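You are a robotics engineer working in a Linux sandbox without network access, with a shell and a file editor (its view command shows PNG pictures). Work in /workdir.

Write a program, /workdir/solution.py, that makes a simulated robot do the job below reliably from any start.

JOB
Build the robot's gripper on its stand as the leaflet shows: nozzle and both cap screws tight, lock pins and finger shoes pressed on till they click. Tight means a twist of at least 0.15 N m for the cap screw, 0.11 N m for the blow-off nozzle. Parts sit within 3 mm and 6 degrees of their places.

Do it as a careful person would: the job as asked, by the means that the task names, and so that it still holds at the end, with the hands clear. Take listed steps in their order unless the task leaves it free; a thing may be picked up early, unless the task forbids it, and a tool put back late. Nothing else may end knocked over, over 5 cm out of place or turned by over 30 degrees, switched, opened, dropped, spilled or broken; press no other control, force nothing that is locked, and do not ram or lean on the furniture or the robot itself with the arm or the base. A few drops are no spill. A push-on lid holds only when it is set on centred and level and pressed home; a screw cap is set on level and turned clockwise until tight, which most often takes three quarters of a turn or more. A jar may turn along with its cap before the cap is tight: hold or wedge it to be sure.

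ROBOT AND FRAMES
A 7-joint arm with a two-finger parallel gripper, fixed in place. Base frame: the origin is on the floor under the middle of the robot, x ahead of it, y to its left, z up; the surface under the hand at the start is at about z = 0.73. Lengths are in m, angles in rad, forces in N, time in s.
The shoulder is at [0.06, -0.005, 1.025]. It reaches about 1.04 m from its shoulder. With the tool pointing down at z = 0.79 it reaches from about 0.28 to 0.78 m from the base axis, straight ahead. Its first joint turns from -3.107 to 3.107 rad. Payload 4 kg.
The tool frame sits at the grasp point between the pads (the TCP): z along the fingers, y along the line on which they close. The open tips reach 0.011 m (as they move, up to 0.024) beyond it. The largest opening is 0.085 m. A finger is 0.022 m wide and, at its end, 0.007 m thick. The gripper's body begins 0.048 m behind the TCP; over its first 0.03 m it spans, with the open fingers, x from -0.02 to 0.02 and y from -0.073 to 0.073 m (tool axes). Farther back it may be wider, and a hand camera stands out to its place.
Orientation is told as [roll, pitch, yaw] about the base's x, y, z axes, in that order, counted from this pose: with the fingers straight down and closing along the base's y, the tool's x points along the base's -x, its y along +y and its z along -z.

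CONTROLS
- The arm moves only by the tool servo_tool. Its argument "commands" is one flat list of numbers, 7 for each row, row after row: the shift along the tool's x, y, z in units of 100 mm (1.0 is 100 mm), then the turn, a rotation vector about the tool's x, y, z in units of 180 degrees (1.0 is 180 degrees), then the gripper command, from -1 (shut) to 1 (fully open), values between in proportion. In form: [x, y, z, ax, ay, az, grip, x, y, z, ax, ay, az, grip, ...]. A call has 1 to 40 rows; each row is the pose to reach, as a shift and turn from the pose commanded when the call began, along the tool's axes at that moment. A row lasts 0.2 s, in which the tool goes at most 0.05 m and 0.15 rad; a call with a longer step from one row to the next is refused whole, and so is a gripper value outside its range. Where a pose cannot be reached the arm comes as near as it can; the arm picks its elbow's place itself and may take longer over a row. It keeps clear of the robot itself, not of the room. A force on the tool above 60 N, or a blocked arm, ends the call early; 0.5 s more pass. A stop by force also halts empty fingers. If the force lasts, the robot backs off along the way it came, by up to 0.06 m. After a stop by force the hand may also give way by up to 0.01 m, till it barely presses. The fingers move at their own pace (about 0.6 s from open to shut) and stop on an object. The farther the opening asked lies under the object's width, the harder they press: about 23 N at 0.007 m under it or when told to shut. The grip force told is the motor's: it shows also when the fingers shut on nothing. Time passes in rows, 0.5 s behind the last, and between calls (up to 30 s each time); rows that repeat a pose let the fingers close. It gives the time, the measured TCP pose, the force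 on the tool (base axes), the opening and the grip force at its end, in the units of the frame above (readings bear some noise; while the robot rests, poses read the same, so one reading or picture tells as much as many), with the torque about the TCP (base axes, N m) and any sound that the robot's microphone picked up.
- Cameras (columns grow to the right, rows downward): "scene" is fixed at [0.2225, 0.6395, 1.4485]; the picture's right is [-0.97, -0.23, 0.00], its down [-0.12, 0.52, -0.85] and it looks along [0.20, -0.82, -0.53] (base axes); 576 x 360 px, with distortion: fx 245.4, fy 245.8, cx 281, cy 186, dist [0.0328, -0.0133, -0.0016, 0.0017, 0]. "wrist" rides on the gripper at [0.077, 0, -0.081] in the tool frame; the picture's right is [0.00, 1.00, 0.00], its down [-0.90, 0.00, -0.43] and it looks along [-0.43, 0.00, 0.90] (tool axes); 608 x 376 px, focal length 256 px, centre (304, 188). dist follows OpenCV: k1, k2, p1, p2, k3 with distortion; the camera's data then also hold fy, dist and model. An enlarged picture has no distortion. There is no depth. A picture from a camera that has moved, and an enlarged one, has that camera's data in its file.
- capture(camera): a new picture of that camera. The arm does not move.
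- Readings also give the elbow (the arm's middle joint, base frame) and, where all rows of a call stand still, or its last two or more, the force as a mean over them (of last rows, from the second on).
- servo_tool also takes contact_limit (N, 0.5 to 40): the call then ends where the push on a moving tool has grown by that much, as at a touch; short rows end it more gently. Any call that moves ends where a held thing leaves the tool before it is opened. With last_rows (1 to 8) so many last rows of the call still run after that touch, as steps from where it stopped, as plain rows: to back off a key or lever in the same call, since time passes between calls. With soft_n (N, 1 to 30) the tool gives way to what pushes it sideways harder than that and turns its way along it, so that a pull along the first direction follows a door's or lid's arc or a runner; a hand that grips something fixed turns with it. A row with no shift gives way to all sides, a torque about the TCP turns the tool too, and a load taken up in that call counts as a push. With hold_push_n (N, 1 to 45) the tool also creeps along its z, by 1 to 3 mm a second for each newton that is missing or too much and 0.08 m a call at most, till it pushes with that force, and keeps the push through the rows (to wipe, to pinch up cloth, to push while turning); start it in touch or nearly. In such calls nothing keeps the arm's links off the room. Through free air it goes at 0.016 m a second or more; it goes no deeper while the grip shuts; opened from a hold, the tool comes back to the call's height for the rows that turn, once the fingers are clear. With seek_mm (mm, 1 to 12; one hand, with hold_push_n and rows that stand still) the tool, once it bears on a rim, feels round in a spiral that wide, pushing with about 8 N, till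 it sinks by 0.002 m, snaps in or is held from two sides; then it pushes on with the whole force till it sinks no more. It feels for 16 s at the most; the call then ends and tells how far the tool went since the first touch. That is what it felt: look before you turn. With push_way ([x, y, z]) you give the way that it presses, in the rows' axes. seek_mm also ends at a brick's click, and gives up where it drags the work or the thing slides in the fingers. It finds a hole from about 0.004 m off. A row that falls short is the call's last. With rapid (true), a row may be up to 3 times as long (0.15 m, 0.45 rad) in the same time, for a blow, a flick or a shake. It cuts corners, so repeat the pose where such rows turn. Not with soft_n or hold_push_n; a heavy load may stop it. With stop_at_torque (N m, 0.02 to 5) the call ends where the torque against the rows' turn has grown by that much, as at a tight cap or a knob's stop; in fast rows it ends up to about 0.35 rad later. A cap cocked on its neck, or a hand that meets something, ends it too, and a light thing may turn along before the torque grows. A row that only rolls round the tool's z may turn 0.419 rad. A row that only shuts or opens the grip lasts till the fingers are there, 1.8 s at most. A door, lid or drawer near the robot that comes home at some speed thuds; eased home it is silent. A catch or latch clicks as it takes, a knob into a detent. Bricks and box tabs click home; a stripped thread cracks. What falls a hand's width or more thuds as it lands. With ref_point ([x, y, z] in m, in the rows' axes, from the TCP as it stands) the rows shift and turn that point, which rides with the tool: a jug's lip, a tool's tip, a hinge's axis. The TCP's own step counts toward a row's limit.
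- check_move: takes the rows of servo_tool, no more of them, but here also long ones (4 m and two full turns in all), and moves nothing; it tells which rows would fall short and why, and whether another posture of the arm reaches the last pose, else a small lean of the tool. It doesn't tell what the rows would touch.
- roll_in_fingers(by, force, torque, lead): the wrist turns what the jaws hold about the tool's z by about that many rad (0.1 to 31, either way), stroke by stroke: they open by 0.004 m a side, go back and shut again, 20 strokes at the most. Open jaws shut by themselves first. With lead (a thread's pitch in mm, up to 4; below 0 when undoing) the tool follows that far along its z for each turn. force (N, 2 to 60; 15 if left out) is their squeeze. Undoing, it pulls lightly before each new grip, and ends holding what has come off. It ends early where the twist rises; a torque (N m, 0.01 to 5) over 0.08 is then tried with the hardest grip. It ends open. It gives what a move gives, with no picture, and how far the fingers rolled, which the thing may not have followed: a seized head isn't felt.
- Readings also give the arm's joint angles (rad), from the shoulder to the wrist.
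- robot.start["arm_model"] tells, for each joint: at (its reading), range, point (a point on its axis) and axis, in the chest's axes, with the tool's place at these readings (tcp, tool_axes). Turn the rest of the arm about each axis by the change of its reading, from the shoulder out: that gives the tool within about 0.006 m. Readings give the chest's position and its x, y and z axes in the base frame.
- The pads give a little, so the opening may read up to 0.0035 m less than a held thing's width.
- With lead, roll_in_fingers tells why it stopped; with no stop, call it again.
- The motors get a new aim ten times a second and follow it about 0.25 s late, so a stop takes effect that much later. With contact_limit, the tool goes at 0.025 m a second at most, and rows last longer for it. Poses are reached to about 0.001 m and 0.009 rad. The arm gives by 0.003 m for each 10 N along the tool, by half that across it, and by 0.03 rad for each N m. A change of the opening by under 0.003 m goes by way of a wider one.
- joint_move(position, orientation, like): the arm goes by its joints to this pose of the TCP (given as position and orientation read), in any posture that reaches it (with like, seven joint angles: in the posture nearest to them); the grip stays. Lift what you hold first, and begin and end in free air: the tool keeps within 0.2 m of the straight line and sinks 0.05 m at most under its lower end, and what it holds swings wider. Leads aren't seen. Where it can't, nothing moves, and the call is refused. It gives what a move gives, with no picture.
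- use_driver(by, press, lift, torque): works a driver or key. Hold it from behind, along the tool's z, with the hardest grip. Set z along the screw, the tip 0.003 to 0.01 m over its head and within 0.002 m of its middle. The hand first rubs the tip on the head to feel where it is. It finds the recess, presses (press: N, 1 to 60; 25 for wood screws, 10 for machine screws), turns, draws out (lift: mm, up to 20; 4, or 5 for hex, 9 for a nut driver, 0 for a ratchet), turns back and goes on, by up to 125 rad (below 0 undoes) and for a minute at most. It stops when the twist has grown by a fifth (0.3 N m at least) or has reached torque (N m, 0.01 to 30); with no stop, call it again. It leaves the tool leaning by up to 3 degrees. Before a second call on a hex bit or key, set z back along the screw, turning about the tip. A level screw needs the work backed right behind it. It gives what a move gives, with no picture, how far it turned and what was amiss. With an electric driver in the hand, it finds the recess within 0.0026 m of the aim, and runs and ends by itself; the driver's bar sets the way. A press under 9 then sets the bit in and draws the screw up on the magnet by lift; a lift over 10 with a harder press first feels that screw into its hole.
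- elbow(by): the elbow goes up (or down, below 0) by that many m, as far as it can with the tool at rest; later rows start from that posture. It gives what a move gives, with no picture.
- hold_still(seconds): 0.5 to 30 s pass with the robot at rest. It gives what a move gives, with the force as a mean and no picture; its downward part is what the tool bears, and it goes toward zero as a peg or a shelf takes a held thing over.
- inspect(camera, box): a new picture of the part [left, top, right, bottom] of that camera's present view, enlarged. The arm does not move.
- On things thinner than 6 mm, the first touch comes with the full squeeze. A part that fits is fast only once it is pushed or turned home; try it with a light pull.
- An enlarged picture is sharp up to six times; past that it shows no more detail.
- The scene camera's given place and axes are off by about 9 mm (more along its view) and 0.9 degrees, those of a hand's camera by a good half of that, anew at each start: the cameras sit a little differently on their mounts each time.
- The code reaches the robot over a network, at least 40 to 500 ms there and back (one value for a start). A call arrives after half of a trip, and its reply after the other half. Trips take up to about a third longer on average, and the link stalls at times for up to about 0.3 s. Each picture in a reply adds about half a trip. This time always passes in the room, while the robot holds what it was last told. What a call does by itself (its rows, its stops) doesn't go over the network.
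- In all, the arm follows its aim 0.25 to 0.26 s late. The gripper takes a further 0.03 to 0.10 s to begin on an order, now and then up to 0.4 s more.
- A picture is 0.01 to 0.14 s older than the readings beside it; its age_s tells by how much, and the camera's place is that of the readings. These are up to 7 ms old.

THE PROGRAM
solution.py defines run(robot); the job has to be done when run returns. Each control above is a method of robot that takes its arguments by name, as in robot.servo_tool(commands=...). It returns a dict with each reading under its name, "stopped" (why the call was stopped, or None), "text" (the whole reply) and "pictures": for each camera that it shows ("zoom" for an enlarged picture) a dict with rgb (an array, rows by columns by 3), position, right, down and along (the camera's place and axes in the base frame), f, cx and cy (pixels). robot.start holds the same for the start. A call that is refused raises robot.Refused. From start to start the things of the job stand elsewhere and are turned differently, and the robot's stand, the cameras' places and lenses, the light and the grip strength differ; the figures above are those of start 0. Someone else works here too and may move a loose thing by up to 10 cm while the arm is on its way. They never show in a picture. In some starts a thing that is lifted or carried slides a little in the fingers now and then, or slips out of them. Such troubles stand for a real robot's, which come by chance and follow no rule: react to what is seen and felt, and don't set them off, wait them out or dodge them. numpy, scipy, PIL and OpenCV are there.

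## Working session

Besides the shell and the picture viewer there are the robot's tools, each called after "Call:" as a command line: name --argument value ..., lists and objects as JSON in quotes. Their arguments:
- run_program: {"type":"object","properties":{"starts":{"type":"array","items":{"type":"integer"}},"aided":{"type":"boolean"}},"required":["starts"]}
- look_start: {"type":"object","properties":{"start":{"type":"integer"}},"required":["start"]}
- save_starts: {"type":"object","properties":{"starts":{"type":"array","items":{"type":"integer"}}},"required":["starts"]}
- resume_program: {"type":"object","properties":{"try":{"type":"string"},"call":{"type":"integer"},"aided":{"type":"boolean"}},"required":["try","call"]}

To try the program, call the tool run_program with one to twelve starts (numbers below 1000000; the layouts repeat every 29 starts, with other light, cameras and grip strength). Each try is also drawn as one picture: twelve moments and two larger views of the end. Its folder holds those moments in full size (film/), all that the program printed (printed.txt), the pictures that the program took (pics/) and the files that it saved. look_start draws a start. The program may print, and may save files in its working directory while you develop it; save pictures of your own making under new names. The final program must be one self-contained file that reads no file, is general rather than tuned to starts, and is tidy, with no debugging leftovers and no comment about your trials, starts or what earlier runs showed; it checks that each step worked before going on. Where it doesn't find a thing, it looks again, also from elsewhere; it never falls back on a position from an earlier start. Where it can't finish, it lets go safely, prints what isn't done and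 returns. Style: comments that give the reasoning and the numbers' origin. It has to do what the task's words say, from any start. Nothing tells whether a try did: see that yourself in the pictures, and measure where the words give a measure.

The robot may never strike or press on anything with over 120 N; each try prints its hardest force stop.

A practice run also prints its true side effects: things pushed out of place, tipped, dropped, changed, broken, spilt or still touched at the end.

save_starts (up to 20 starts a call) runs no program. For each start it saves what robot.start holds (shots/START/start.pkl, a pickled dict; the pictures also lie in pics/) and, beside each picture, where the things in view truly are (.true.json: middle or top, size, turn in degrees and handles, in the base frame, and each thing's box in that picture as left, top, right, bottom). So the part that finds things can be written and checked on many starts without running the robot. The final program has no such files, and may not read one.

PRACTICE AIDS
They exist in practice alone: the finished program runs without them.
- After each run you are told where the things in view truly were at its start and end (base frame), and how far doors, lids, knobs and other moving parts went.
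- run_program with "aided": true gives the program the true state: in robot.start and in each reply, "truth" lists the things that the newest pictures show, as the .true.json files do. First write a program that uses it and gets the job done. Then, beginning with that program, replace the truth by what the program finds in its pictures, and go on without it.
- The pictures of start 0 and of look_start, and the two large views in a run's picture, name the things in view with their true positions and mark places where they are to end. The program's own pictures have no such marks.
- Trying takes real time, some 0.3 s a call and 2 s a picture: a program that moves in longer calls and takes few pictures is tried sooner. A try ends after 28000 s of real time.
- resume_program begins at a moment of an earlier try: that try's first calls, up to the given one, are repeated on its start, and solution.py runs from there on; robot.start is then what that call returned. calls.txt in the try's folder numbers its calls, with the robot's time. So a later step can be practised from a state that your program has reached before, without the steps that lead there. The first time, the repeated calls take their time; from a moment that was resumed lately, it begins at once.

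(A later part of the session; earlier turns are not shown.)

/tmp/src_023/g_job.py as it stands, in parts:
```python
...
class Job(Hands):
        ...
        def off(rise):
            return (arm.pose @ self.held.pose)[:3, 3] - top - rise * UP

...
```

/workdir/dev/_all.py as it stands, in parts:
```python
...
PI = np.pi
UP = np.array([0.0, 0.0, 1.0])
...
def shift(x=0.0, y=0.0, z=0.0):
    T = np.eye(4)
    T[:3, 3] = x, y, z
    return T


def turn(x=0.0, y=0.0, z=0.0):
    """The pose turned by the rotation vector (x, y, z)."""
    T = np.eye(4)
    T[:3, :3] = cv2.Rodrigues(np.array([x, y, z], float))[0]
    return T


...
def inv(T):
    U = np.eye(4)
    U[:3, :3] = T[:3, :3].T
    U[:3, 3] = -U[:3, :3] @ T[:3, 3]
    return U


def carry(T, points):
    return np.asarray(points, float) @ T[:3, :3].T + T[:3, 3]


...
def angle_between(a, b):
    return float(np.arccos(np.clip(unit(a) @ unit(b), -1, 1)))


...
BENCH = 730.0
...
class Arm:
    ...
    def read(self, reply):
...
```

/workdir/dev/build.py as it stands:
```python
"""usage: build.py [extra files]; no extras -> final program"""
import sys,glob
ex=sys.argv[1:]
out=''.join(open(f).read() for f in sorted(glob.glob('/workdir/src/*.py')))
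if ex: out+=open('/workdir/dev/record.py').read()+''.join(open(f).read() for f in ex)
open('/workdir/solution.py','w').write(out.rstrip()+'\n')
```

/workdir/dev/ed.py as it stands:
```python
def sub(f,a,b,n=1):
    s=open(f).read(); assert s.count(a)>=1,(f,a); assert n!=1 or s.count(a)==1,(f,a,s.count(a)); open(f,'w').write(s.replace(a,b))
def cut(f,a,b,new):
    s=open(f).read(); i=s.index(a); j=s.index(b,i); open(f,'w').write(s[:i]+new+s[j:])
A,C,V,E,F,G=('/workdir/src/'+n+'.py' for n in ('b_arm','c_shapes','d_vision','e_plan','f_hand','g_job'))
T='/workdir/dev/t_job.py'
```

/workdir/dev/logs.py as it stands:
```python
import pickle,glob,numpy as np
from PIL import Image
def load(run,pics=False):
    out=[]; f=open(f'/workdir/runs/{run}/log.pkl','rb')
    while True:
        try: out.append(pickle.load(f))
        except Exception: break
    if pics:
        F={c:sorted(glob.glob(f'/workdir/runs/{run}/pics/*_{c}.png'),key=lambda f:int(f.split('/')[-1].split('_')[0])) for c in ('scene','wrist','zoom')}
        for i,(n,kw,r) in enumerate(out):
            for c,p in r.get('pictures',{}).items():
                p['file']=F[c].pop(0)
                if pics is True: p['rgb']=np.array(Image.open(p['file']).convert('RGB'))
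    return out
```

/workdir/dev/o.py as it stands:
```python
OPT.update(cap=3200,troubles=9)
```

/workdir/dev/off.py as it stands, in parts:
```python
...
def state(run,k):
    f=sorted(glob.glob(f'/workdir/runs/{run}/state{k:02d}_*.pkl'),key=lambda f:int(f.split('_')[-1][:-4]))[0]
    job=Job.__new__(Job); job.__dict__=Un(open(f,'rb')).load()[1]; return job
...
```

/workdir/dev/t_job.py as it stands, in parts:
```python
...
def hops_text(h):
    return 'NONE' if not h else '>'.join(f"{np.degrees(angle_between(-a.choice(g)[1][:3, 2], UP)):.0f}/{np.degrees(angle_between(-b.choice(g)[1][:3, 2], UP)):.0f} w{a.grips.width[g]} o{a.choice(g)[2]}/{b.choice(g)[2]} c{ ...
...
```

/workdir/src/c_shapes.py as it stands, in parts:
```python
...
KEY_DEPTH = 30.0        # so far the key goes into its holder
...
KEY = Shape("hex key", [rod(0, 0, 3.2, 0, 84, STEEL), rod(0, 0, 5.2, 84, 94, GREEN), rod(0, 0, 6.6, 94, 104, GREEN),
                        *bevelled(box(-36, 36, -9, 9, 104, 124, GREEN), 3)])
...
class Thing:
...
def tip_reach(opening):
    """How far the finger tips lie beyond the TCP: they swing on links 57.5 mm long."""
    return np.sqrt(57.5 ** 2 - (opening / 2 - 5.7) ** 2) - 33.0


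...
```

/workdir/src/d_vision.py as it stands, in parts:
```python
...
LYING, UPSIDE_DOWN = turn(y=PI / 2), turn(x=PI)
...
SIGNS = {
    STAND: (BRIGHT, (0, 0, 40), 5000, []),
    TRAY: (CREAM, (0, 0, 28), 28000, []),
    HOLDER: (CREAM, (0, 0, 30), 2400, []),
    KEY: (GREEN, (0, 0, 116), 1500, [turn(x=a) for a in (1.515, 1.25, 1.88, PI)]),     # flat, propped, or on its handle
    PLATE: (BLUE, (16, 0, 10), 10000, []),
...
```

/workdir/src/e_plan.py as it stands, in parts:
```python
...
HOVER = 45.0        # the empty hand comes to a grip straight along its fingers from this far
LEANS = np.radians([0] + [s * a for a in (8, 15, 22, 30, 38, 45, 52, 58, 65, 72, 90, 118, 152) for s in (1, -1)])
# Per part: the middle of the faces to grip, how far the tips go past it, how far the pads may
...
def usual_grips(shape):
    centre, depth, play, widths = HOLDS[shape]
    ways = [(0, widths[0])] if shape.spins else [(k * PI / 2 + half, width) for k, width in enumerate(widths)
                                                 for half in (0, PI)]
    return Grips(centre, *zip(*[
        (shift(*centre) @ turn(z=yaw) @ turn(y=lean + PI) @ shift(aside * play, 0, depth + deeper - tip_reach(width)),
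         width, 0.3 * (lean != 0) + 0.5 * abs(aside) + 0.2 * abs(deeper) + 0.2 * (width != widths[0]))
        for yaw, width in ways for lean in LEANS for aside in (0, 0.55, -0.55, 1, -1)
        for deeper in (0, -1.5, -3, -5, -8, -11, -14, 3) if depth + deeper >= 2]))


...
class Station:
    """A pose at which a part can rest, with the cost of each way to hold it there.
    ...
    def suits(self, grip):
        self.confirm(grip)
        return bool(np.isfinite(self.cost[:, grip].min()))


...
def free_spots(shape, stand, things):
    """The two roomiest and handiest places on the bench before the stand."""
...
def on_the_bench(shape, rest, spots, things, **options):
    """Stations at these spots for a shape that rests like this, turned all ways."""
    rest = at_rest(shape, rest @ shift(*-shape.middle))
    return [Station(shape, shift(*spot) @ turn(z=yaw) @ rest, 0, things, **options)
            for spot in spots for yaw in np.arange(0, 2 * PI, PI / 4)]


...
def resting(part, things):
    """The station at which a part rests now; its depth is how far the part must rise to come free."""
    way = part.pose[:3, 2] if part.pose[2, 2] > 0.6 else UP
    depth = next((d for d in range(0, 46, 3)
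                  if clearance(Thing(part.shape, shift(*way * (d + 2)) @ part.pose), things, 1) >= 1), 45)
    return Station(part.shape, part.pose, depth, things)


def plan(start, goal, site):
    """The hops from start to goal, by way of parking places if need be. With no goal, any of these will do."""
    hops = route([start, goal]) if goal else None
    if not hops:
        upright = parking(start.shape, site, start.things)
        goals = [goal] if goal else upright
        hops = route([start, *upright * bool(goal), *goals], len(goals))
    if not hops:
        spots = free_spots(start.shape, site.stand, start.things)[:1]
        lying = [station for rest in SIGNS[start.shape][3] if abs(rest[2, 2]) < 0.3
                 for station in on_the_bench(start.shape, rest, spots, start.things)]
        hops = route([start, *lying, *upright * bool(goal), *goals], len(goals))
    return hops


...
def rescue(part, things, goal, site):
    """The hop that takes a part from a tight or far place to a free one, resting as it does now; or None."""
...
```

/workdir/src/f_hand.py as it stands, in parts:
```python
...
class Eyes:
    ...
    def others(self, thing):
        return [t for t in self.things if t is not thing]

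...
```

```bash
cd /workdir; cat src/d_vision.py
```

```text
# ---------------------------------------------------------------- seeing

# A colour is (a, b, light): the logs of red / green, blue / green and the brightness. Pictures are
# first scaled till the bench mat has its usual RGB, which cancels the camera's cast and exposure.
# Then grey has a = b = 0 and the mat has light = 0.
MAT_RGB = np.array([92, 112, 91], np.float32)
# Per material: two ends of the line of its hues, its range of light and its usual light.
LOOKS = np.array([
    (-0.21, -0.23, -0.15, -0.15, -0.9, 0.2, 0.0),     # MAT
    (-0.09, -0.03, -0.03, 0.02, -0.6, 0.2, -0.1),     # SLATE
    (0.03, -0.16, 0.02, -0.05, -0.3, 0.9, 0.5),       # CREAM
    (0.03, -0.14, 0.00, 0.00, -0.9, 0.9, 0.5),        # PAPER
    (-0.04, -0.03, 0.02, 0.05, -4.0, -0.3, -0.8),     # BLACK
    (-0.03, -0.03, 0.02, 0.02, 0.3, 2.0, 0.6),        # BRIGHT
    (-0.17, -0.17, 0.00, 0.02, -1.6, 0.6, -0.5),      # MIRROR
    (-0.17, -0.17, 0.00, 0.02, -1.6, 0.3, -0.45),     # DIM
    (0.04, -0.13, 0.00, 0.00, -0.6, 0.7, -0.1),       # SHEEN
    (-0.17, -0.17, 0.00, 0.02, -4.0, 0.0, -0.9),      # HOLE
    (-0.19, 0.20, -0.60, 0.55, -1.2, 0.4, 0.0),       # BLUE
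    (0.25, -0.09, 1.25, -0.22, -1.2, 0.4, 0.0),       # RED
    (0.30, -0.27, 0.72, -0.90, -0.9, 0.5, 0.0),       # ORANGE
    (0.08, -0.40, 0.18, -1.50, -0.9, 0.7, 0.0),       # YELLOW
    (0.10, -0.30, 0.33, -1.30, -0.9, 0.7, 0.0),       # BRASS
    (-0.42, -0.34, -1.10, -0.64, -1.0, 0.4, 0.0)])    # GREEN


def misfit(colours, material):
    """From 0 (looks like the material) to 1 (not at all); material may differ pixel by pixel."""
    look = LOOKS[material]
    start, line = look[..., :2], look[..., 2:4] - look[..., :2]
    hue, light = colours[..., :2], colours[..., 2]
    along = np.clip(((hue - start) * line).sum(-1) / (line ** 2).sum(-1), 0, 1)
    nearest = start + along[..., None] * line
    leeway = 0.05 + 0.14 * np.linalg.norm(nearest, axis=-1) + 0.12 * np.maximum(-light - 0.5, 0)
    off = ((hue - nearest) ** 2).sum(-1) / leeway ** 2
    off += ((light - np.clip(light, look[..., 4], look[..., 5])) / 0.22) ** 2
    floor = np.where((material >= MIRROR) & (material <= HOLE), 0.25, 0.0)      # these fit too much
    return floor + (1 - floor) * (1 - np.exp(-off))


def tones(colours):
    """Colours with the saturation squashed, so that a thing's lit and shaded sides read alike."""
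    hue = colours[..., :2]
    return np.concatenate([hue / np.sqrt((hue ** 2).sum(-1, keepdims=True) + 0.09), 0.7 * colours[..., 2:]], -1)


def contrasts():
    """For each two materials the step in tones to be expected between them; zero where none is sure."""
    usual = tones(np.c_[(LOOKS[:, :2] + LOOKS[:, 2:4]) / 2, LOOKS[:, 6]])
    table = np.zeros((HAND + 1, HAND + 1, 3))
    for a, b in itertools.permutations(range(len(LOOKS)), 2):
        step = usual[a] - usual[b]
        if HOLE in (a, b):
            step = step * (0, 0, 1) * (not {a, b} & {MAT, BLACK, *VAGUE})
        elif max(a, b) >= BLUE:
            step = step * (1, 1, BLACK in (a, b))
        elif MIRROR in (a, b):
            step = step * (BRIGHT in (a, b))
        elif {a, b} == {SHEEN, MAT}:
            step = step * (1, 1, 0)
        elif DIM in (a, b):
            step = step * (0, 0, 1) * (not {a, b} & {SLATE, BLACK})
        table[a, b] = step * (np.linalg.norm(step) > 0.25)
    return table


CONTRAST = contrasts()


class Camera:
    """What all wrist pictures share: the errors of the mount and of the height, and the colour of the mat."""

    MOUNT = frame((0, 1, 0), (-0.4303, 0, 0.9027), (76.9, 0, -81.5))

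    def __init__(self, rgb):
        self.error, self.rise = np.eye(4), 0.0
        pixels = rgb[::4, ::4].reshape(-1, 3).astype(np.float32)
        green = (pixels[:, 1] > 1.07 * pixels[:, 0]) & (pixels[:, 1] > 1.11 * pixels[:, 2])
        self.gain = MAT_RGB / np.median(pixels[green if green.any() else ~green], axis=0)


class View:
    """One picture of the wrist camera."""

    def __init__(self, picture, camera, opening):
        self.rgb, self.f, self.camera = picture["rgb"], picture["f"], camera
        self.centre = np.array([picture["cx"], picture["cy"]]) - 0.5
        self.size = np.array(self.rgb.shape[1::-1])
        self.given = frame(picture["right"], picture["along"], np.array(picture["position"]) * 1000)
        self.hand = Thing(hand_shape(round(opening), round(opening)), shift(z=camera.rise) @ self.given @ inv(camera.MOUNT))
        self.exposure = 0.0
        sample = self.colour_of(self.rgb[::6, ::6])
        mat = np.linalg.norm(sample[..., :2] - self.colour_of(MAT_RGB / camera.gain)[:2], axis=-1) < 0.05
        if mat.mean() > 0.25:
            self.exposure = float(np.clip(np.percentile(sample[mat, 2], 60), -0.3, 0.3))

    @property
    def pose(self):
        return shift(z=self.camera.rise) @ self.given @ self.camera.error

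    def colour_of(self, rgb):
        scaled = np.minimum(rgb * self.camera.gain, 255 * self.camera.gain.min())       # burnt-out white stays white
        red, green, blue = np.moveaxis(np.log(scaled + 8), -1, 0)                       # 8 calms the grain in black
        light = (red + green + blue) / 3 - np.log(MAT_RGB + 8).mean() - self.exposure
        return np.stack([red - green, blue - green, light], -1)

    def colours(self, pixels, blur=1):
        rgb = cv2.blur(self.rgb, (blur, blur)) if blur > 1 else self.rgb
        return self.colour_of(cv2.remap(rgb, pixels.astype(np.float32), None, cv2.INTER_LINEAR,
                                        borderMode=cv2.BORDER_REPLICATE))

    def pixels(self, points):
        local = carry(inv(self.pose), points)
        return self.centre + self.f * local[..., :2] / np.maximum(local[..., 2:], 1.0)

    def rays(self, pixels):
        flat = (np.asarray(pixels, float) - self.centre) / self.f
        return unit(np.concatenate([flat, np.ones_like(flat[..., :1])], -1)) @ self.pose[:3, :3].T

    def within(self, pixels, margin=0.0):
        return ((pixels >= margin) & (pixels <= self.size - 1 - margin)).all(-1)

    def grain(self, point):
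        """The size of a pixel at the point."""
        return max(carry(inv(self.pose), point)[2], 1.0) / self.f

    def shows(self, thing):
        """Whether a good part of the thing is in the picture."""
        return bool(self.within(self.pixels(thing.middle), -0.3 * thing.shape.radius / self.grain(thing.middle)))


class Outline:
    """The edges of a thing that should be seen in a view, and the search for them."""

    def __init__(self, thing, view, others):
        self.thing, self.view, self.grain = thing, view, view.grain(thing.middle)
        eye, scene = view.pose[:3, 3], [thing, view.hand, *others]
        flanks = thing.shape.flanks(carry(inv(thing.pose), eye))
        points, ways = (np.vstack(pair) for pair in zip(thing.shape.edges, flanks))
        world = carry(thing.pose, points)
        pixels, far = view.pixels(world), np.linalg.norm(world - eye, axis=1)
        along = view.pixels(carry(thing.pose, points + ways)) - pixels
        keep = view.within(pixels, 3) & (np.linalg.norm(along, axis=1) * self.grain > 0.15)
        keep[keep] = cast(scene, eye, unit(world[keep] - eye))[0] > far[keep] - 0.4
        points, pixels, far, normals = points[keep], pixels[keep], far[keep], unit(along[keep])[:, ::-1] * (1, -1)
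        aside = normals * max(1.5, 0.7 / self.grain)
        length, material, owner = (x.reshape(2, -1) for x in
                                   cast(scene, eye, view.rays(np.vstack([pixels + aside, pixels - aside]))))
        steps = CONTRAST[material[0], material[1]]
        keep = steps.any(1) & (owner == 0).any(0) & ((owner == 0) | (length > far - 3)).all(0)
        self.points, self.normals, self.steps = points[keep], normals[keep], steps[keep]
        self.pair = (material.min(0) * HAND + material.max(0))[keep]
        self.outward = np.sign(material[0] - material[1])[keep]

    def search(self, reach):
        """How far (mm) along its normal each edge is found, and how strong it is (1: as expected)."""
        stride = max(1.0, reach / self.grain / 8)
        offsets = np.arange(-2 - (n := max(2, round(reach / self.grain / stride))), n + 3) * stride
        pixels = self.view.pixels(carry(self.thing.pose, self.points))
        profile = tones(self.view.colours(pixels[:, None] + self.normals[:, None] * offsets[:, None]))
        signal = (profile * self.steps[:, None]).sum(2) / (self.steps ** 2).sum(1)[:, None]
        rise = (signal[:, 4:] + 2 * signal[:, 3:-1] - 2 * signal[:, 1:-3] - signal[:, :-4]) / 3
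        offsets, each = offsets[2:-2], np.arange(len(rise))
        peaks = np.where((rise[:, 1:-1] >= rise[:, 2:]) & (rise[:, 1:-1] >= rise[:, :-2]), rise[:, 1:-1], 0)
        best = 1 + (np.minimum(peaks, 0.8) * np.exp(-(offsets[1:-1] / offsets[-1]) ** 2)).argmax(1)
        before, top, after = (rise[each, best + k] for k in (-1, 0, 1))
        fine = np.clip((after - before) / np.maximum(2 * (2 * top - after - before), 1e-6), -0.5, 0.5)
        return (offsets[best] + fine * stride) * self.grain, peaks[each, best - 1]

    def agreement(self):
        """The share of the edges that is found where it should be."""
        leeway = max(0.6, 1.2 * self.grain)
        offset, strength = self.search(2 * leeway)
        return float(np.mean(np.clip(strength / 0.35, 0, 1) * np.exp(-0.5 * (offset / leeway) ** 2)))


def fit(thing, views, others, reach, leeway=(20, 20, 0.2, 0.002, 0.002, 1), calibrate=False):
    """Moves the thing till its edges lie on those in the views; returns the share that does.

    reach (mm) is how far off it may be. leeway tells how freely it shifts along and turns about
    the base's axes; the default is that of a thing at rest on a known surface. With calibrate, the error
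    of the camera's mount is found as well.
    """
    spread = np.r_[leeway, (6, 6, 6, 0.012, 0.012, 0.012) if calibrate else ()]
    moved, outlines = np.zeros(len(spread)), []
    for round_, reach in enumerate(np.geomspace(max(reach, 1.0), 0.8, 3 + int(2 * np.log(max(reach, 1.0))))):
        if round_ % 2 == 0:
            outlines = [o for o in (Outline(thing, v, others) for v in views if v.shows(thing)) if len(o.points) > 5]
        if not outlines:
            return 0.0
        # Blur and bevels move all edges between two materials alike; each such pair gets its own unknown.
        pairs = np.unique(np.concatenate([o.pair for o in outlines]))
        rows, errors, weights, scales = [], [], [], []
        for o in outlines:
            offset, strength = o.search(reach)
            world, C = carry(thing.pose, o.points), o.view.pose
            local = carry(inv(C), world)
            normal = np.c_[o.normals, -(o.normals * local[:, :2]).sum(1) / local[:, 2]]
            normal *= o.view.f * o.grain / local[:, 2:]
            way = normal @ C[:3, :3].T
            mount = [-normal, np.cross(normal, local)] if calibrate else []
            rows.append(np.hstack([way, np.cross(world - thing.middle, way), *mount,
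                                   (o.pair[:, None] == pairs) * o.outward[:, None]]))
            errors.append(offset)
            sigma = max(0.15, 0.6 * o.grain)
            weights.append(np.clip(strength / 0.5, 0, 1) ** 2 * min(1, 30 / len(offset)) / sigma ** 2)
            scales.append(np.full(len(offset), max(reach / 3, sigma)))
        J, error, weight, scale = np.vstack(rows), *map(np.concatenate, (errors, weights, scales))
        prior = np.r_[spread, np.full(len(pairs), 0.25)] ** -2
        step = np.zeros(J.shape[1])
        for widen in (3, 1.5, 1, 1):
            w = weight / (1 + ((error - J @ step) / scale / widen) ** 2) ** 2
            step = np.linalg.solve(J.T @ (J * w[:, None]) + np.diag(prior),
                                   J.T @ (w * error) - prior * np.r_[moved, np.zeros(len(pairs))])
        moved += step[:len(moved)]
        middle, twist, axis = thing.middle, step[3:6], thing.pose[:3, 2]
        twist -= axis * (twist @ axis) * thing.shape.spins
        thing.pose = shift(*middle + step[:3]) @ turn(*twist) @ shift(*-middle) @ thing.pose
        if calibrate:
            camera = views[0].camera
            camera.error = camera.error @ shift(*step[6:9]) @ turn(*step[9:12])
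    return float(np.average([o.agreement() for o in outlines], weights=[len(o.points) for o in outlines]))


class Patch:
    """A coarse cut-out of a view round a point, to try how well a shape would explain it."""

    def __init__(self, view, point, shape, others, span=0.0):
        self.eye, self.shape = view.pose[:3, 3], shape
        grain = max(shape.radius / 16, view.grain(point))
        self.half, self.slack = int(shape.radius / grain) + 3, int(span / grain)
        steps = np.arange(-self.half - self.slack, self.half + self.slack + 1) * grain
        across = frame(view.pose[:3, 0], point - self.eye, point)
        points = carry(across, np.dstack([*np.meshgrid(steps, steps), np.zeros((len(steps),) * 2)]))
        self.rays, pixels = unit(points - self.eye), view.pixels(points)
        colours = view.colours(pixels, int(grain / view.grain(point)) | 1)
        self.length, material, _ = (x.reshape(pixels.shape[:2]) for x in
                                    cast([view.hand, *others], self.eye, self.rays.reshape(-1, 3)))
        self.seen = view.within(pixels) & (material != HAND)
        self.unexplained = misfit(colours, np.where(self.seen, material, MAT)) * self.seen
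        materials = {*shape.solids[:, 7].astype(int), *shape.marks[:, 4].astype(int)}
        materials = materials - {STEEL} | {BRIGHT, *VAGUE} if STEEL in materials else materials
        self.gains = {m: np.maximum(self.unexplained - misfit(colours, m), 0 if m in VAGUE else -1) * self.seen
                      for m in materials}

    def match(self, pose):
        """The pose shifted level to where it explains most, and how much that is (1: all of the shape)."""
        thing, size = Thing(self.shape, pose), 2 * self.half + 1
        window = np.s_[self.slack:self.slack + size, self.slack:self.slack + size]
        length, material, _ = (x.reshape(size, size) for x in cast([thing], self.eye, self.rays[window].reshape(-1, 3)))
        inside = np.isfinite(length) & ((length < self.length[window]) | (self.slack > 0))
        # What is left unexplained right beside the shape speaks against it.
        border = cv2.dilate(inside.astype(np.uint8), np.ones((5, 5), np.uint8)) > inside
        layers = [(gain, inside & (material == m)) for m, gain in self.gains.items()]
        score = sum(cv2.matchTemplate(image.astype(np.float32), mask.astype(np.float32), cv2.TM_CCORR)
                    for image, mask in layers + [(-0.4 * self.unexplained, border)])
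        row, column = np.unravel_index(score.argmax(), score.shape)
        ray = self.rays[row + self.half, column + self.half]
        middle = self.eye + ray * (thing.middle[2] - self.eye[2]) / ray[2]
        telling = inside & self.seen[window] & ~np.isin(material, VAGUE)
        return shift(*middle - thing.middle) @ pose, score.max(), int(telling.sum())


def explains(thing, views, others):
    """How much better the views are understood with the thing than without: 1 is as much as can be."""
    gain = area = 0.0
    for view in views:
        _, score, pixels = Patch(view, thing.middle, thing.shape, others).match(thing.pose)
        gain, area = gain + score, area + pixels
    return gain / max(area, 20)


def belief(thing, views, others, reach, **options):
    """Fits the thing and tells how surely it is there, by its edges and by its colours.

    Where the robot has put a part itself, the edges count for more: steel may have the colour of what is under it.
    """
    edges = fit(thing, views, others, reach, **options)
    colours = explains(thing, [v for v in views if v.shows(thing)], others) / 0.4
    return edges * float(np.clip(colours, 0.7 * thing.placed, 1))


def blobs(view, material, things, smallest, largest):
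    """Rays to the middles of the stains of a material that the things do not account for."""
    rgb = cv2.resize(view.rgb, None, fx=0.5, fy=0.5, interpolation=cv2.INTER_AREA)
    colours = view.colour_of(rgb)
    wrong = misfit(colours, material)
    rows, columns = np.nonzero(wrong < 0.5)
    expected = cast([view.hand, *things], view.pose[:3, 3], view.rays(2 * np.c_[columns, rows] + 0.5))[1]
    better = misfit(colours[rows, columns], np.minimum(expected, GREEN)) - wrong[rows, columns] > 0.35
    mask = np.zeros(wrong.shape, np.uint8)
    mask[rows, columns] = better & (expected != HAND) & (expected != PAPER)
    mask = cv2.morphologyEx(mask, cv2.MORPH_OPEN, np.ones((2, 2), np.uint8))
    _, _, stats, centres = cv2.connectedComponentsWithStats(cv2.dilate(mask, np.ones((3, 3), np.uint8)))
    found = []
    for (left, top, width, height, area), centre in zip(stats[1:], centres[1:]):
        ray = view.rays(2 * centre + 0.5)
        if ray[2] < -0.4:
            area = area * (2 * view.grain(view.pose[:3, 3] + ray * (BENCH - view.pose[2, 3]) / ray[2])) ** 2
            cut = min(left, top) == 0 or left + width == mask.shape[1] or top + height == mask.shape[0]
            if smallest < area < largest:
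                found.append((ray, area, cut))
    return found


SURE, LIKELY = 0.5, 0.2         # beliefs: true finds mostly score over 0.6, look-alikes under 0.3
LYING, UPSIDE_DOWN = turn(y=PI / 2), turn(x=PI)
# Per shape: the material that gives it away, the middle and area of that material's stain, and
# the ways in which it can lie besides standing.
SIGNS = {
    STAND: (BRIGHT, (0, 0, 40), 5000, []),
    TRAY: (CREAM, (0, 0, 28), 28000, []),
    HOLDER: (CREAM, (0, 0, 30), 2400, []),
    KEY: (GREEN, (0, 0, 116), 1500, [turn(x=a) for a in (1.515, 1.25, 1.88, PI)]),     # flat, propped, or on its handle
    PLATE: (BLUE, (16, 0, 10), 10000, []),
    BODY: (BLACK, (0, -10, 35), 2500, [turn(x=-PI / 2)]),
    FINGER: (BRIGHT, (0, 0, 20), 600, [turn(x=PI / 2), turn(x=-PI / 2), turn(y=-PI / 2), turn(y=2.1)]),
    NOZZLE: (BRASS, (0, 0, 45), 600, [LYING]),
    SHOE: (ORANGE, (0, 0, 10), 450, [LYING, turn(x=PI / 2)]),
    SENSOR: (YELLOW, (0, 0, 32), 250, [turn(y=1.62), UPSIDE_DOWN]),
    PIN: (RED, (0, 0, 27), 270, [LYING, UPSIDE_DOWN]),
    SCREW: (BLACK, (0, 0, 20), 150, [turn(y=1.39), UPSIDE_DOWN]),
    DOWEL: (BRIGHT, (0, 0, 25), 100, [LYING])}


def at_rest(shape, rest):
    """The pose of the shape, turned like this, on a surface at height 0."""
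    return shift(z=-carry(rest, shape.skin)[:, 2].min()) @ rest


def supported(thing, things):
    """The pose of a loose thing shifted up or down till it rests on the bench, on a flat top or in its own hole.

    In any other hole, whose depth is not known, it stays where it is.
    """
    lowest, floor = thing.skin()[:, 2].min(), BENCH
    standing = thing.pose[2, 2] > 0.6
    above = np.r_[(thing.pose[:3, 3] if standing else thing.middle)[:2], thing.middle[2] + 10]
    for below in (t for t in things if t.shape in (STAND, TRAY, PLATE, HOLDER)):
        (length,), (material,), _ = cast([below], above, -UP[None])
        floor = max(floor, above[2] - length)
        if below.shape is TRAY and thing.shape.name in TRAY_HOLES and standing:
            holes, radius, depth = TRAY_HOLES[thing.shape.name]
            if np.linalg.norm(carry(inv(below.pose), above)[:2] - holes, axis=1).min() < radius:
                return shift(z=BENCH + 28 - depth - lowest) @ thing.pose
        if below.shape is HOLDER and thing.shape is KEY and standing and np.isfinite(length):
            return shift(z=BENCH + 34 - KEY_DEPTH - lowest) @ thing.pose
        if material == HOLE and standing and lowest < floor:
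            return thing.pose
    return shift(z=floor - lowest) @ thing.pose


def impossible(thing, things):
    """Whether a pose has the thing sunk into what it should rest on, or a rod aslant with nothing to prop it."""
    skin = thing.skin()
    room = np.min([skin[:, 2] - BENCH, *(t.distance(skin) for t in things)], axis=0)
    if thing.shape.spins and 0.4 < abs(thing.pose[2, 2]) < 0.9:
        touching = np.float32(skin[room < 2, :2])
        return not len(touching) or cv2.pointPolygonTest(cv2.convexHull(touching), thing.middle[:2].tolist(), True) < -3
    return (supported(thing, things) - thing.pose)[2, 3] > 4 and room.min() < -3


def guesses(shape, view, ray, things, propped):
    """Poses that would put a stain of the shape on this ray, the likeliest first. A rod may be propped on an edge."""
    _, stain, _, rests = SIGNS[shape]
    rests = rests + [turn(y=PI / 4), turn(y=3 * PI / 4)] * (propped and shape.spins)
    eye, starts = view.pose[:3, 3], []
    for rest in [at_rest(shape, rest) for rest in (np.eye(4), *rests)]:
        lowered, heights = eye - carry(rest, stain)[2] * UP, [BENCH]
        for floor in (t for t in things if t.shape in (STAND, TRAY, PLATE, HOLDER)):
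            length = cast([floor], lowered, ray[None])[0][0]
            heights += [lowered[2] + ray[2] * length] if np.isfinite(length) else []
            if floor.shape is TRAY and shape.name in TRAY_HOLES and rest[2, 2] > 0.9:
                if floor.distance(eye + ray[None] * (BENCH + 28 - lowered[2]) / ray[2])[0] < 25:
                    heights.append(BENCH + 28 - TRAY_HOLES[shape.name][2])
        starts += [shift(z=height) @ rest for height in heights]
    ranked = []
    for start in starts:
        point = eye + ray * (carry(start, shape.middle)[2] - eye[2]) / ray[2]
        patch = Patch(view, point, shape, things, span=max(8, 0.6 * shape.radius))
        yaws = [0] if shape.spins and abs(start[2, 2]) > 0.9 else np.arange(0, 2 * PI, PI / 12)
        poses = [turn(z=yaw) @ start for yaw in yaws]
        matches = [patch.match(shift(*point - carry(pose, shape.middle)) @ pose)[:2] for pose in poses]
        ranked += sorted(matches, key=lambda match: -match[1])[:2 if rests else 4]
    best = max(score for _, score in ranked)
    ranked.sort(key=lambda match: -match[1] * (1.5 if match[0][2, 2] > 0.9 else 1))
    return [pose for pose, score in ranked[:12 if propped else 6] if score > 0.45 * best > 0]


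def best_views(thing, views, count=4):
    return sorted((v for v in views if v.within(v.pixels(thing.middle), 8)), key=lambda v: v.grain(thing.middle))[:count]


def search(shape, views, things, wanted, allowed=lambda point: True, propped=False):
    """Likely things of this shape that the views show besides the known ones, the surest first."""
    material, _, area, _ = SIGNS[shape]
    seeds = [(cut, -min(size, area) * ray[2] ** 2, view, ray) for view in views
             for ray, size, cut in blobs(view, material, things, area / 5, area * 5)]
    found, tried = [], []
    for _, _, view, ray in sorted(seeds, key=lambda seed: seed[:2]):
        sure = [thing for thing in found if thing.belief > SURE]
        if len(sure) >= wanted or len(tried) >= 24:
            break
        eye = view.pose[:3, 3]
        spot = eye + ray * (BENCH + shape.middle[2] - eye[2]) / ray[2]
        if (not allowed(spot) or sum(np.linalg.norm(spot - old) < shape.radius for old in tried) > 1
                or any(np.linalg.norm(np.cross(t.middle - eye, ray)) < 0.8 * shape.radius for t in sure)):
            continue
        tried.append(spot)
        for pose in guesses(shape, view, ray, things + sure, propped):
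            thing, tilt = Thing(shape, pose), 0.1 if propped and abs(pose[2, :3]).max() < 0.9 else 0.002
            thing.belief = belief(thing, best_views(thing, views), things + sure, 3 + shape.radius / 8,
                                  leeway=(20, 20, 4, tilt, tilt, 1)) * (1.0 if thing.upright else 0.75)
            rivals = [f for f in found if np.linalg.norm(f.middle - thing.middle) < 0.9 * shape.radius]
            if thing.belief > max([LIKELY] + [rival.belief for rival in rivals]) and not impossible(thing, things):
                found = [f for f in found if f not in rivals] + [thing]
    return sorted(found, key=lambda f: -f.belief)


def find_leaflet(views, stand, things):
    """The leaflet, which leans back by 27 degrees somewhere behind the stand; views[0] is a wide one."""
    leaflet = Thing(LEAFLET, stand.pose @ shift(y=200) @ turn(x=-0.468))
    for span in (200, 60):
        patch, middle = Patch(views[0], leaflet.middle, LEAFLET, things, span), leaflet.middle
        leaflet.pose = max((patch.match(shift(*middle) @ turn(z=yaw) @ shift(*-middle) @ leaflet.pose)
                            for yaw in np.linspace(-1, 1, 9) * span / 500), key=lambda match: match[1])[0]
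    leaflet.belief = fit(leaflet, views, things, 25, leeway=(40, 40, 0.2, 0.002, 0.002, 1))
    return leaflet


def hollow(pose, view):
    """Whether the face at the foot of a shoe with this pose is darker in its middle than round its rim."""
    middle, rim = np.mgrid[-2:3, -6:7, 0:1].T[0], np.mgrid[-6:7:12, -9:10, 0:1].T[0]
    middle, rim = (np.median(view.colours(view.pixels(carry(pose, points)))[..., 2]) for points in (middle, rim))
    return rim - middle > 0.3


def socket_heading(screw, view):
    """The way in which a flat of the screw's socket faces; round the socket's rim it is darkest at the flats."""
    a = np.linspace(0, 2 * PI, 72, endpoint=False)
    rings = carry(screw.pose, (0, 0, 26)) + np.arange(2.7, 4.1, 0.15)[:, None, None] * np.c_[np.cos(a), np.sin(a), 0 * a]
    return np.angle(-(view.colours(view.pixels(rings))[..., 2] * np.exp(6j * a)).sum()) / 6


def find_tip(pose, view):
    """Where the tip of an upright key near this pose is seen against the tray, at the same height; or None.

    The shaft mirrors the tray and is only a little darker, but its edges are sharper than any shadow's.
    """
    def sharp(image):
        return cv2.GaussianBlur(image, (0, 0), 0.4 / grain) - cv2.GaussianBlur(image, (0, 0), 0.15 / grain)

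    def bar(low):
        a = (np.arange(6) + 0.5) * PI / 3
        corners = carry(pose, [(3.46 * np.cos(b), 3.46 * np.sin(b), z) for b in a for z in (low, 40)])
        hull = cv2.convexHull(np.int32(16 * (view.pixels(corners) - view.pixels(pose[:3, 3]) + half)))
        return sharp(cv2.fillConvexPoly(np.zeros((2 * half + 1,) * 2, np.float32), hull, 1.0, shift=4))

    grain = view.grain(pose[:3, 3])
    half = int(5.5 / grain)
    pattern = bar(-40) / 2 - bar(0)         # the sides count against a place where they go on past the tip
    colours = view.colour_of(view.rgb).astype(np.float32)
    handle = cv2.blur(np.float32(colours[..., 0] < -0.3), (half // 3,) * 2) > 0.02
    edges = np.clip(sharp(colours[..., 2]), -0.03, 0.03) * ~handle
    scores = cv2.matchTemplate(edges, pattern, cv2.TM_CCOEFF_NORMED)
    eye, rays = view.pose[:3, 3], view.rays(np.indices(scores.shape)[::-1].reshape(2, -1).T + half)
    tips = eye + rays * (pose[2, 3] - eye[2]) / rays[:, 2:]
    scores = scores.ravel() * (abs((tips - pose[:3, 3]) @ view.hand.pose[:3, 1]) < 3.5)     # the pads allow no more
    return tips[scores.argmax()] if scores.max() > 0.3 else None        # a true tip scores over 0.4
```

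```bash
cd /workdir; cat dev/off.py; cat > dev/q9.py <<'EOF'
exec(open('/workdir/dev/off.py').read())
run='029_start170'; job=state(run,8); o=job.others(job.key); home=Station(KEY,job.key_home,KEY_DEPTH,o)
spots=free_spots(KEY,job.stand,o)[:1]; print(spots)
for pos in ((450,-200),(834,-103),(600,-250)):
  for yaw in (0,0.8,1.57):
    k=Thing(KEY,shift(*pos,BENCH+124)@turn(z=yaw)@UPSIDE_DOWN); s=resting(k,o); G=s.grips
    ok=[g for g in np.flatnonzero(np.isfinite(s.cost[0])) if s.suits(g)]
    print(pos,yaw,np.isfinite(s.cost).sum(),[(g,G.width[g],np.degrees(angle_between(-G.poses[g][:3,2],UP)).round()) for g in ok][:6])
print([np.round(r[:3,:3],2).tolist() for r in SIGNS[KEY][3]])
EOF
python3 dev/q9.py
```

```text
"""offline: source + a run's state + its pictures"""
import os; os.environ['OMP_NUM_THREADS']='1'
import sys,glob; sys.path.insert(0,'/workdir/dev')
import logs
from PIL import Image
exec(''.join(open(f).read() for f in sorted(glob.glob('/workdir/src/*.py')))+open('/workdir/dev/record.py').read()+open('/workdir/dev/t_job.py').read())
REC=None
np.set_printoptions(suppress=True,precision=2,linewidth=200)
def state(run,k):
    f=sorted(glob.glob(f'/workdir/runs/{run}/state{k:02d}_*.pkl'),key=lambda f:int(f.split('_')[-1][:-4]))[0]
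    job=Job.__new__(Job); job.__dict__=Un(open(f,'rb')).load()[1]; return job
def views_of(L,job,idx):
    out=[]
    for i in idx:
        for p in L[i][2].get('pictures',{}).values():
            q=dict(p,rgb=np.array(Image.open(p['file']).convert('RGB'))); v=View(q,job.camera,L[i][2].get('gripper_width',.085)*1000); v.i=i; out.append(v)
    return out
def drawn(view,things,size=None):
    im=view.rgb.copy()
    for t in things:
        o=Outline(t,view,[])
        for u,v in view.pixels(carry(t.pose,o.points)): cv2.circle(im,(int(round(u)),int(round(v))),1,(255,0,255),-1)
    return im
[array([ 464.09, -295.56,  730.  ])]
(450, -200) 0 4 [(np.int64(4214), np.int64(72), np.float64(118.0)), (np.int64(4228), np.int64(72), np.float64(118.0)), (np.int64(4229), np.int64(72), np.float64(118.0)), (np.int64(4230), np.int64(72), np.float64(118.0))]
(450, -200) 0.8 0 []
(450, -200) 1.57 4 [(np.int64(974), np.int64(18), np.float64(118.0)), (np.int64(988), np.int64(18), np.float64(118.0)), (np.int64(989), np.int64(18), np.float64(118.0)), (np.int64(990), np.int64(18), np.float64(118.0))]
(834, -103) 0 0 []
(834, -103) 0.8 0 []
(834, -103) 1.57 0 []
(600, -250) 0 0 []
(600, -250) 0.8 4 [(np.int64(974), np.int64(18), np.float64(118.0)), (np.int64(988), np.int64(18), np.float64(118.0)), (np.int64(989), np.int64(18), np.float64(118.0)), (np.int64(990), np.int64(18), np.float64(118.0))]
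(600, -250) 1.57 0 []
[[[1.0, 0.0, 0.0], [0.0, 0.06, -1.0], [0.0, 1.0, 0.06]], [[1.0, 0.0, 0.0], [0.0, 0.32, -0.95], [0.0, 0.95, 0.32]], [[1.0, 0.0, 0.0], [0.0, -0.3, -0.95], [0.0, 0.95, -0.3]], [[1.0, 0.0, 0.0], [0.0, -1.0, -0.0], [0.0, 0.0, -1.0]]]
```

```bash
cd /workdir; python3 - <<'EOF'
exec(open('/workdir/dev/ed.py').read())
sub(E,"72, 90, 118, 152)","72, 90, 118, 135, 152)")
sub(E,"""        lying = [station for rest in SIGNS[start.shape][3] if abs(rest[2, 2]) < 0.3
                 for station in on_the_bench(start.shape, rest, spots, start.things)]""",
"""        rests = [LYING_KEY, inv(LYING_KEY)] if start.shape is KEY else SIGNS[start.shape][3]
        lying = [station for rest in rests if abs(rest[2, 2]) < 0.3
                 for station in on_the_bench(start.shape, rest, spots, start.things)]""")
sub(V,"LYING, UPSIDE_DOWN = turn(y=PI / 2), turn(x=PI)","LYING, LYING_KEY, UPSIDE_DOWN = turn(y=PI / 2), turn(x=1.515), turn(x=PI)")
sub(V,"""[turn(x=a) for a in (1.515, 1.25, 1.88, PI)]),     # flat, propped, or on its handle""","""[LYING_KEY, turn(x=1.25), turn(x=1.88), UPSIDE_DOWN]),       # the middle two: propped""")
EOF
cat > dev/q9.py <<'EOF'
exec(open('/workdir/dev/off.py').read())
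run='029_start170'; job=state(run,8); o=job.others(job.key); home=Station(KEY,job.key_home,KEY_DEPTH,o)
for pos in ((450,-200),(834,-103),(600,-250)):
  for yaw in (0,0.8,1.57):
    t=time.time()
    k=Thing(KEY,shift(*pos,BENCH+124)@turn(z=yaw)@UPSIDE_DOWN); s=resting(k,o); G=s.grips
    home=Station(KEY,job.key_home,KEY_DEPTH,o)
    h=plan(s,home,job)
    print(pos,yaw,hops_text(h), '| rescue', h or hops_text(rescue(k,o,home,job)) if not h else '', round(time.time()-t))
EOF
python3 dev/q9.py
```

```text
(450, -200) 0 NONE | rescue 9/9 w6 o19/18 c0.0/0.0 at[  2. -19.] 20
(450, -200) 0.8 NONE | rescue 6/6 w6 o20/18 c0.0/0.0 at[  4. -36.] 20
(450, -200) 1.57 NONE | rescue 7/7 w6 o17/18 c0.0/0.0 at[  5. -32.] 20
(834, -103) 0 NONE | rescue 18/18 w6 o21/18 c0.0/0.3 at[ -0. -25.] 19
(834, -103) 0.8 NONE | rescue 25/25 w6 o21/18 c0.0/0.5 at[ -6. -40.] 20
(834, -103) 1.57 NONE | rescue 24/24 w6 o18/18 c0.0/0.5 at[ -3. -13.] 18
(600, -250) 0 NONE | rescue 7/7 w6 o18/18 c0.0/0.0 at[  2. -20.] 19
(600, -250) 0.8 NONE | rescue 4/4 w6 o18/18 c0.0/0.0 at[ -1. -19.] 20
(600, -250) 1.57 NONE | rescue 6/6 w6 o21/18 c0.0/0.0 at[ -0. -23.] 20
```

```bash
cd /workdir; cat > dev/q9.py <<'EOF'
exec(open('/workdir/dev/off.py').read())
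run='029_start170'; job=state(run,8); o=job.others(job.key); home=Station(KEY,job.key_home,KEY_DEPTH,o)
spots=free_spots(KEY,job.stand,o)[:1]
k=Thing(KEY,shift(450,-200,BENCH+124)@UPSIDE_DOWN); s=resting(k,o); G=s.grips
ok=[g for g in np.flatnonzero(np.isfinite(s.cost[0])) if s.suits(g)]
d=lambda g:(int(g),int(G.width[g]),float(np.degrees(angle_between(-G.poses[g][:3,2],UP)).round()),(carry(inv(G.poses[g]), G.centre) - (0, 0, tip_reach(G.width[g])))[::2].round().tolist())
print([d(g) for g in ok])
print([d(g) for g in np.flatnonzero(np.isfinite(s.cost[0]))])
for rest in (LYING_KEY,inv(LYING_KEY)):
  for st in on_the_bench(KEY,rest,spots,o):
    f=np.flatnonzero(np.isfinite(st.cost[0])); print(len(f),sorted({d(g)[1:3] for g in f}),[st.suits(g) for g in ok])
EOF
python3 dev/q9.py
```

```text
[(1022, 18, 135.0, [4.0, -4.0]), (1037, 18, 135.0, [7.0, -7.0]), (1038, 18, 135.0, [7.0, -4.0]), (3342, 72, 135.0, [4.0, -4.0]), (3357, 72, 135.0, [7.0, -7.0]), (3358, 72, 135.0, [7.0, -4.0]), (4454, 72, 118.0, [-4.0, -4.0]), (4468, 72, 118.0, [-7.0, -10.0]), (4469, 72, 118.0, [-7.0, -7.0]), (4470, 72, 118.0, [-7.0, -4.0]), (4502, 72, 135.0, [4.0, -4.0]), (4517, 72, 135.0, [7.0, -7.0]), (4518, 72, 135.0, [7.0, -4.0]), (4534, 72, 135.0, [-4.0, -4.0]), (4549, 72, 135.0, [-7.0, -7.0]), (4550, 72, 135.0, [-7.0, -4.0])]
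[(1022, 18, 135.0, [4.0, -4.0]), (1037, 18, 135.0, [7.0, -7.0]), (1038, 18, 135.0, [7.0, -4.0]), (3342, 72, 135.0, [4.0, -4.0]), (3357, 72, 135.0, [7.0, -7.0]), (3358, 72, 135.0, [7.0, -4.0]), (4454, 72, 118.0, [-4.0, -4.0]), (4468, 72, 118.0, [-7.0, -10.0]), (4469, 72, 118.0, [-7.0, -7.0]), (4470, 72, 118.0, [-7.0, -4.0]), (4502, 72, 135.0, [4.0, -4.0]), (4517, 72, 135.0, [7.0, -7.0]), (4518, 72, 135.0, [7.0, -4.0]), (4534, 72, 135.0, [-4.0, -4.0]), (4549, 72, 135.0, [-7.0, -7.0]), (4550, 72, 135.0, [-7.0, -4.0])]
68 [(72, 45.0), (72, 52.0), (72, 58.0), (72, 65.0), (72, 72.0), (72, 90.0), (72, 118.0)] [False, False, False, False, False, False, False, False, False, False, False, False, False, False, False, False]
22 [(72, 58.0), (72, 65.0), (72, 72.0), (72, 90.0)] [False, False, False, False, False, False, False, False, False, False, False, False, False, False, False, False]
56 [(72, 58.0), (72, 65.0), (72, 72.0), (72, 90.0), (72, 118.0)] [False, False, False, False, False, False, False, False, False, False, False, False, False, False, False, False]
78 [(72, 30.0), (72, 38.0), (72, 45.0), (72, 52.0), (72, 58.0), (72, 65.0), (72, 72.0), (72, 90.0), (72, 118.0), (72, 135.0)] [False, False, False, False, False, False, False, False, False, False, False, False, False, False, False, False]
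68 [(72, 45.0), (72, 52.0), (72, 58.0), (72, 65.0), (72, 72.0), (72, 90.0), (72, 118.0), (72, 135.0)] [False, False, False, False, False, False, False, False, False, False, False, False, False, False, False, False]
13 [(72, 90.0), (72, 118.0)] [False, False, False, False, False, False, False, False, False, False, False, False, False, False, False, False]
58 [(72, 45.0), (72, 52.0), (72, 58.0), (72, 65.0), (72, 72.0), (72, 90.0), (72, 118.0)] [False, False, False, False, False, False, False, False, False, False, False, False, False, False, False, False]
78 [(72, 30.0), (72, 38.0), (72, 45.0), (72, 52.0), (72, 58.0), (72, 65.0), (72, 72.0), (72, 90.0), (72, 118.0), (72, 135.0)] [False, False, False, False, False, False, False, False, False, False, False, False, False, False, False, False]
68 [(72, 45.0), (72, 52.0), (72, 58.0), (72, 65.0), (72, 72.0), (72, 90.0), (72, 118.0), (72, 135.0)] [False, False, False, False, False, False, False, False, False, False, False, False, False, False, False, False]
13 [(72, 90.0), (72, 118.0)] [False, False, False, False, False, False, False, False, False, False, False, False, False, False, False, False]
58 [(72, 45.0), (72, 52.0), (72, 58.0), (72, 65.0), (72, 72.0), (72, 90.0), (72, 118.0)] [False, False, False, False, False, False, False, False, False, False, False, False, False, False, False, False]
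78 [(72, 30.0), (72, 38.0), (72, 45.0), (72, 52.0), (72, 58.0), (72, 65.0), (72, 72.0), (72, 90.0), (72, 118.0), (72, 135.0)] [False, False, False, False, False, False, False, False, False, False, False, False, False, False, False, False]
68 [(72, 45.0), (72, 52.0), (72, 58.0), (72, 65.0), (72, 72.0), (72, 90.0), (72, 118.0)] [False, False, False, False, False, False, False, False, False, False, False, False, False, False, False, False]
22 [(72, 58.0), (72, 65.0), (72, 72.0), (72, 90.0)] [False, False, False, False, False, False, False, False, False, False, False, False, False, False, False, False]
56 [(72, 58.0), (72, 65.0), (72, 72.0), (72, 90.0), (72, 118.0)] [False, False, False, False, False, False, False, False, False, False, False, False, False, False, False, False]
78 [(72, 30.0), (72, 38.0), (72, 45.0), (72, 52.0), (72, 58.0), (72, 65.0), (72, 72.0), (72, 90.0), (72, 118.0), (72, 135.0)] [False, False, False, False, False, False, False, False, False, False, False, False, False, False, False, False]
```

```bash
cd /workdir; python3 - <<'EOF'
exec(open('/workdir/dev/ed.py').read())
sub(E,"for deeper in (0, -1.5, -3, -5, -8, -11, -14, 3) if depth + deeper >= 2]))","for deeper in (0, -1.5, -3, -5, -8, -11, -14, -17, 3) if depth + deeper >= (1 if shape is KEY else 2)]))")
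EOF
cat > dev/q9.py <<'EOF'
exec(open('/workdir/dev/off.py').read())
run='029_start170'; job=state(run,8); o=job.others(job.key); home=Station(KEY,job.key_home,KEY_DEPTH,o)
for pos in ((450,-200),(834,-103),(600,-250)):
  for yaw in (0,0.8,1.57):
    t=time.time()
    k=Thing(KEY,shift(*pos,BENCH+124)@turn(z=yaw)@UPSIDE_DOWN); s=resting(k,o); G=s.grips
    home=Station(KEY,job.key_home,KEY_DEPTH,o)
    h=plan(s,home,job)
    print(pos,yaw,hops_text(h), '| rescue', hops_text(rescue(k,o,home,job)) if not h and pos[0]>800 else '', round(time.time()-t))
EOF
python3 dev/q9.py
```

```text
(450, -200) 0 62/31 w72 o84/84 c2.1/1.2 at[-4. -1.]>42/45 w72 o84/84 c0.6/1.6 at[ 7. -4.] | rescue  1
(450, -200) 0.8 NONE | rescue  1
(450, -200) 1.57 45/48 w72 o84/84 c1.4/2.3 at[ 0. -1.]>42/45 w72 o84/84 c0.6/1.6 at[ 7. -4.] | rescue  1
(834, -103) 0 NONE | rescue 19/19 w6 o18/18 c0.0/0.3 at[ -3. -18.] 15
(834, -103) 0.8 NONE | rescue 22/22 w6 o17/18 c0.0/0.4 at[  3. -22.] 16
(834, -103) 1.57 NONE | rescue 19/19 w6 o19/18 c0.0/0.4 at[  0. -35.] 14
(600, -250) 0 NONE | rescue  1
(600, -250) 0.8 NONE | rescue  1
(600, -250) 1.57 NONE | rescue  1
```

```bash
cd /workdir; python3 dev/build.py dev/t_job.py dev/o.py; (time timeout 560 python3 dev/mock.py 3) 2>&1 | tail -15
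```

```text
547 calls, cpu 220

real	3m29.735s
user	3m29.407s
sys	0m10.571s
```

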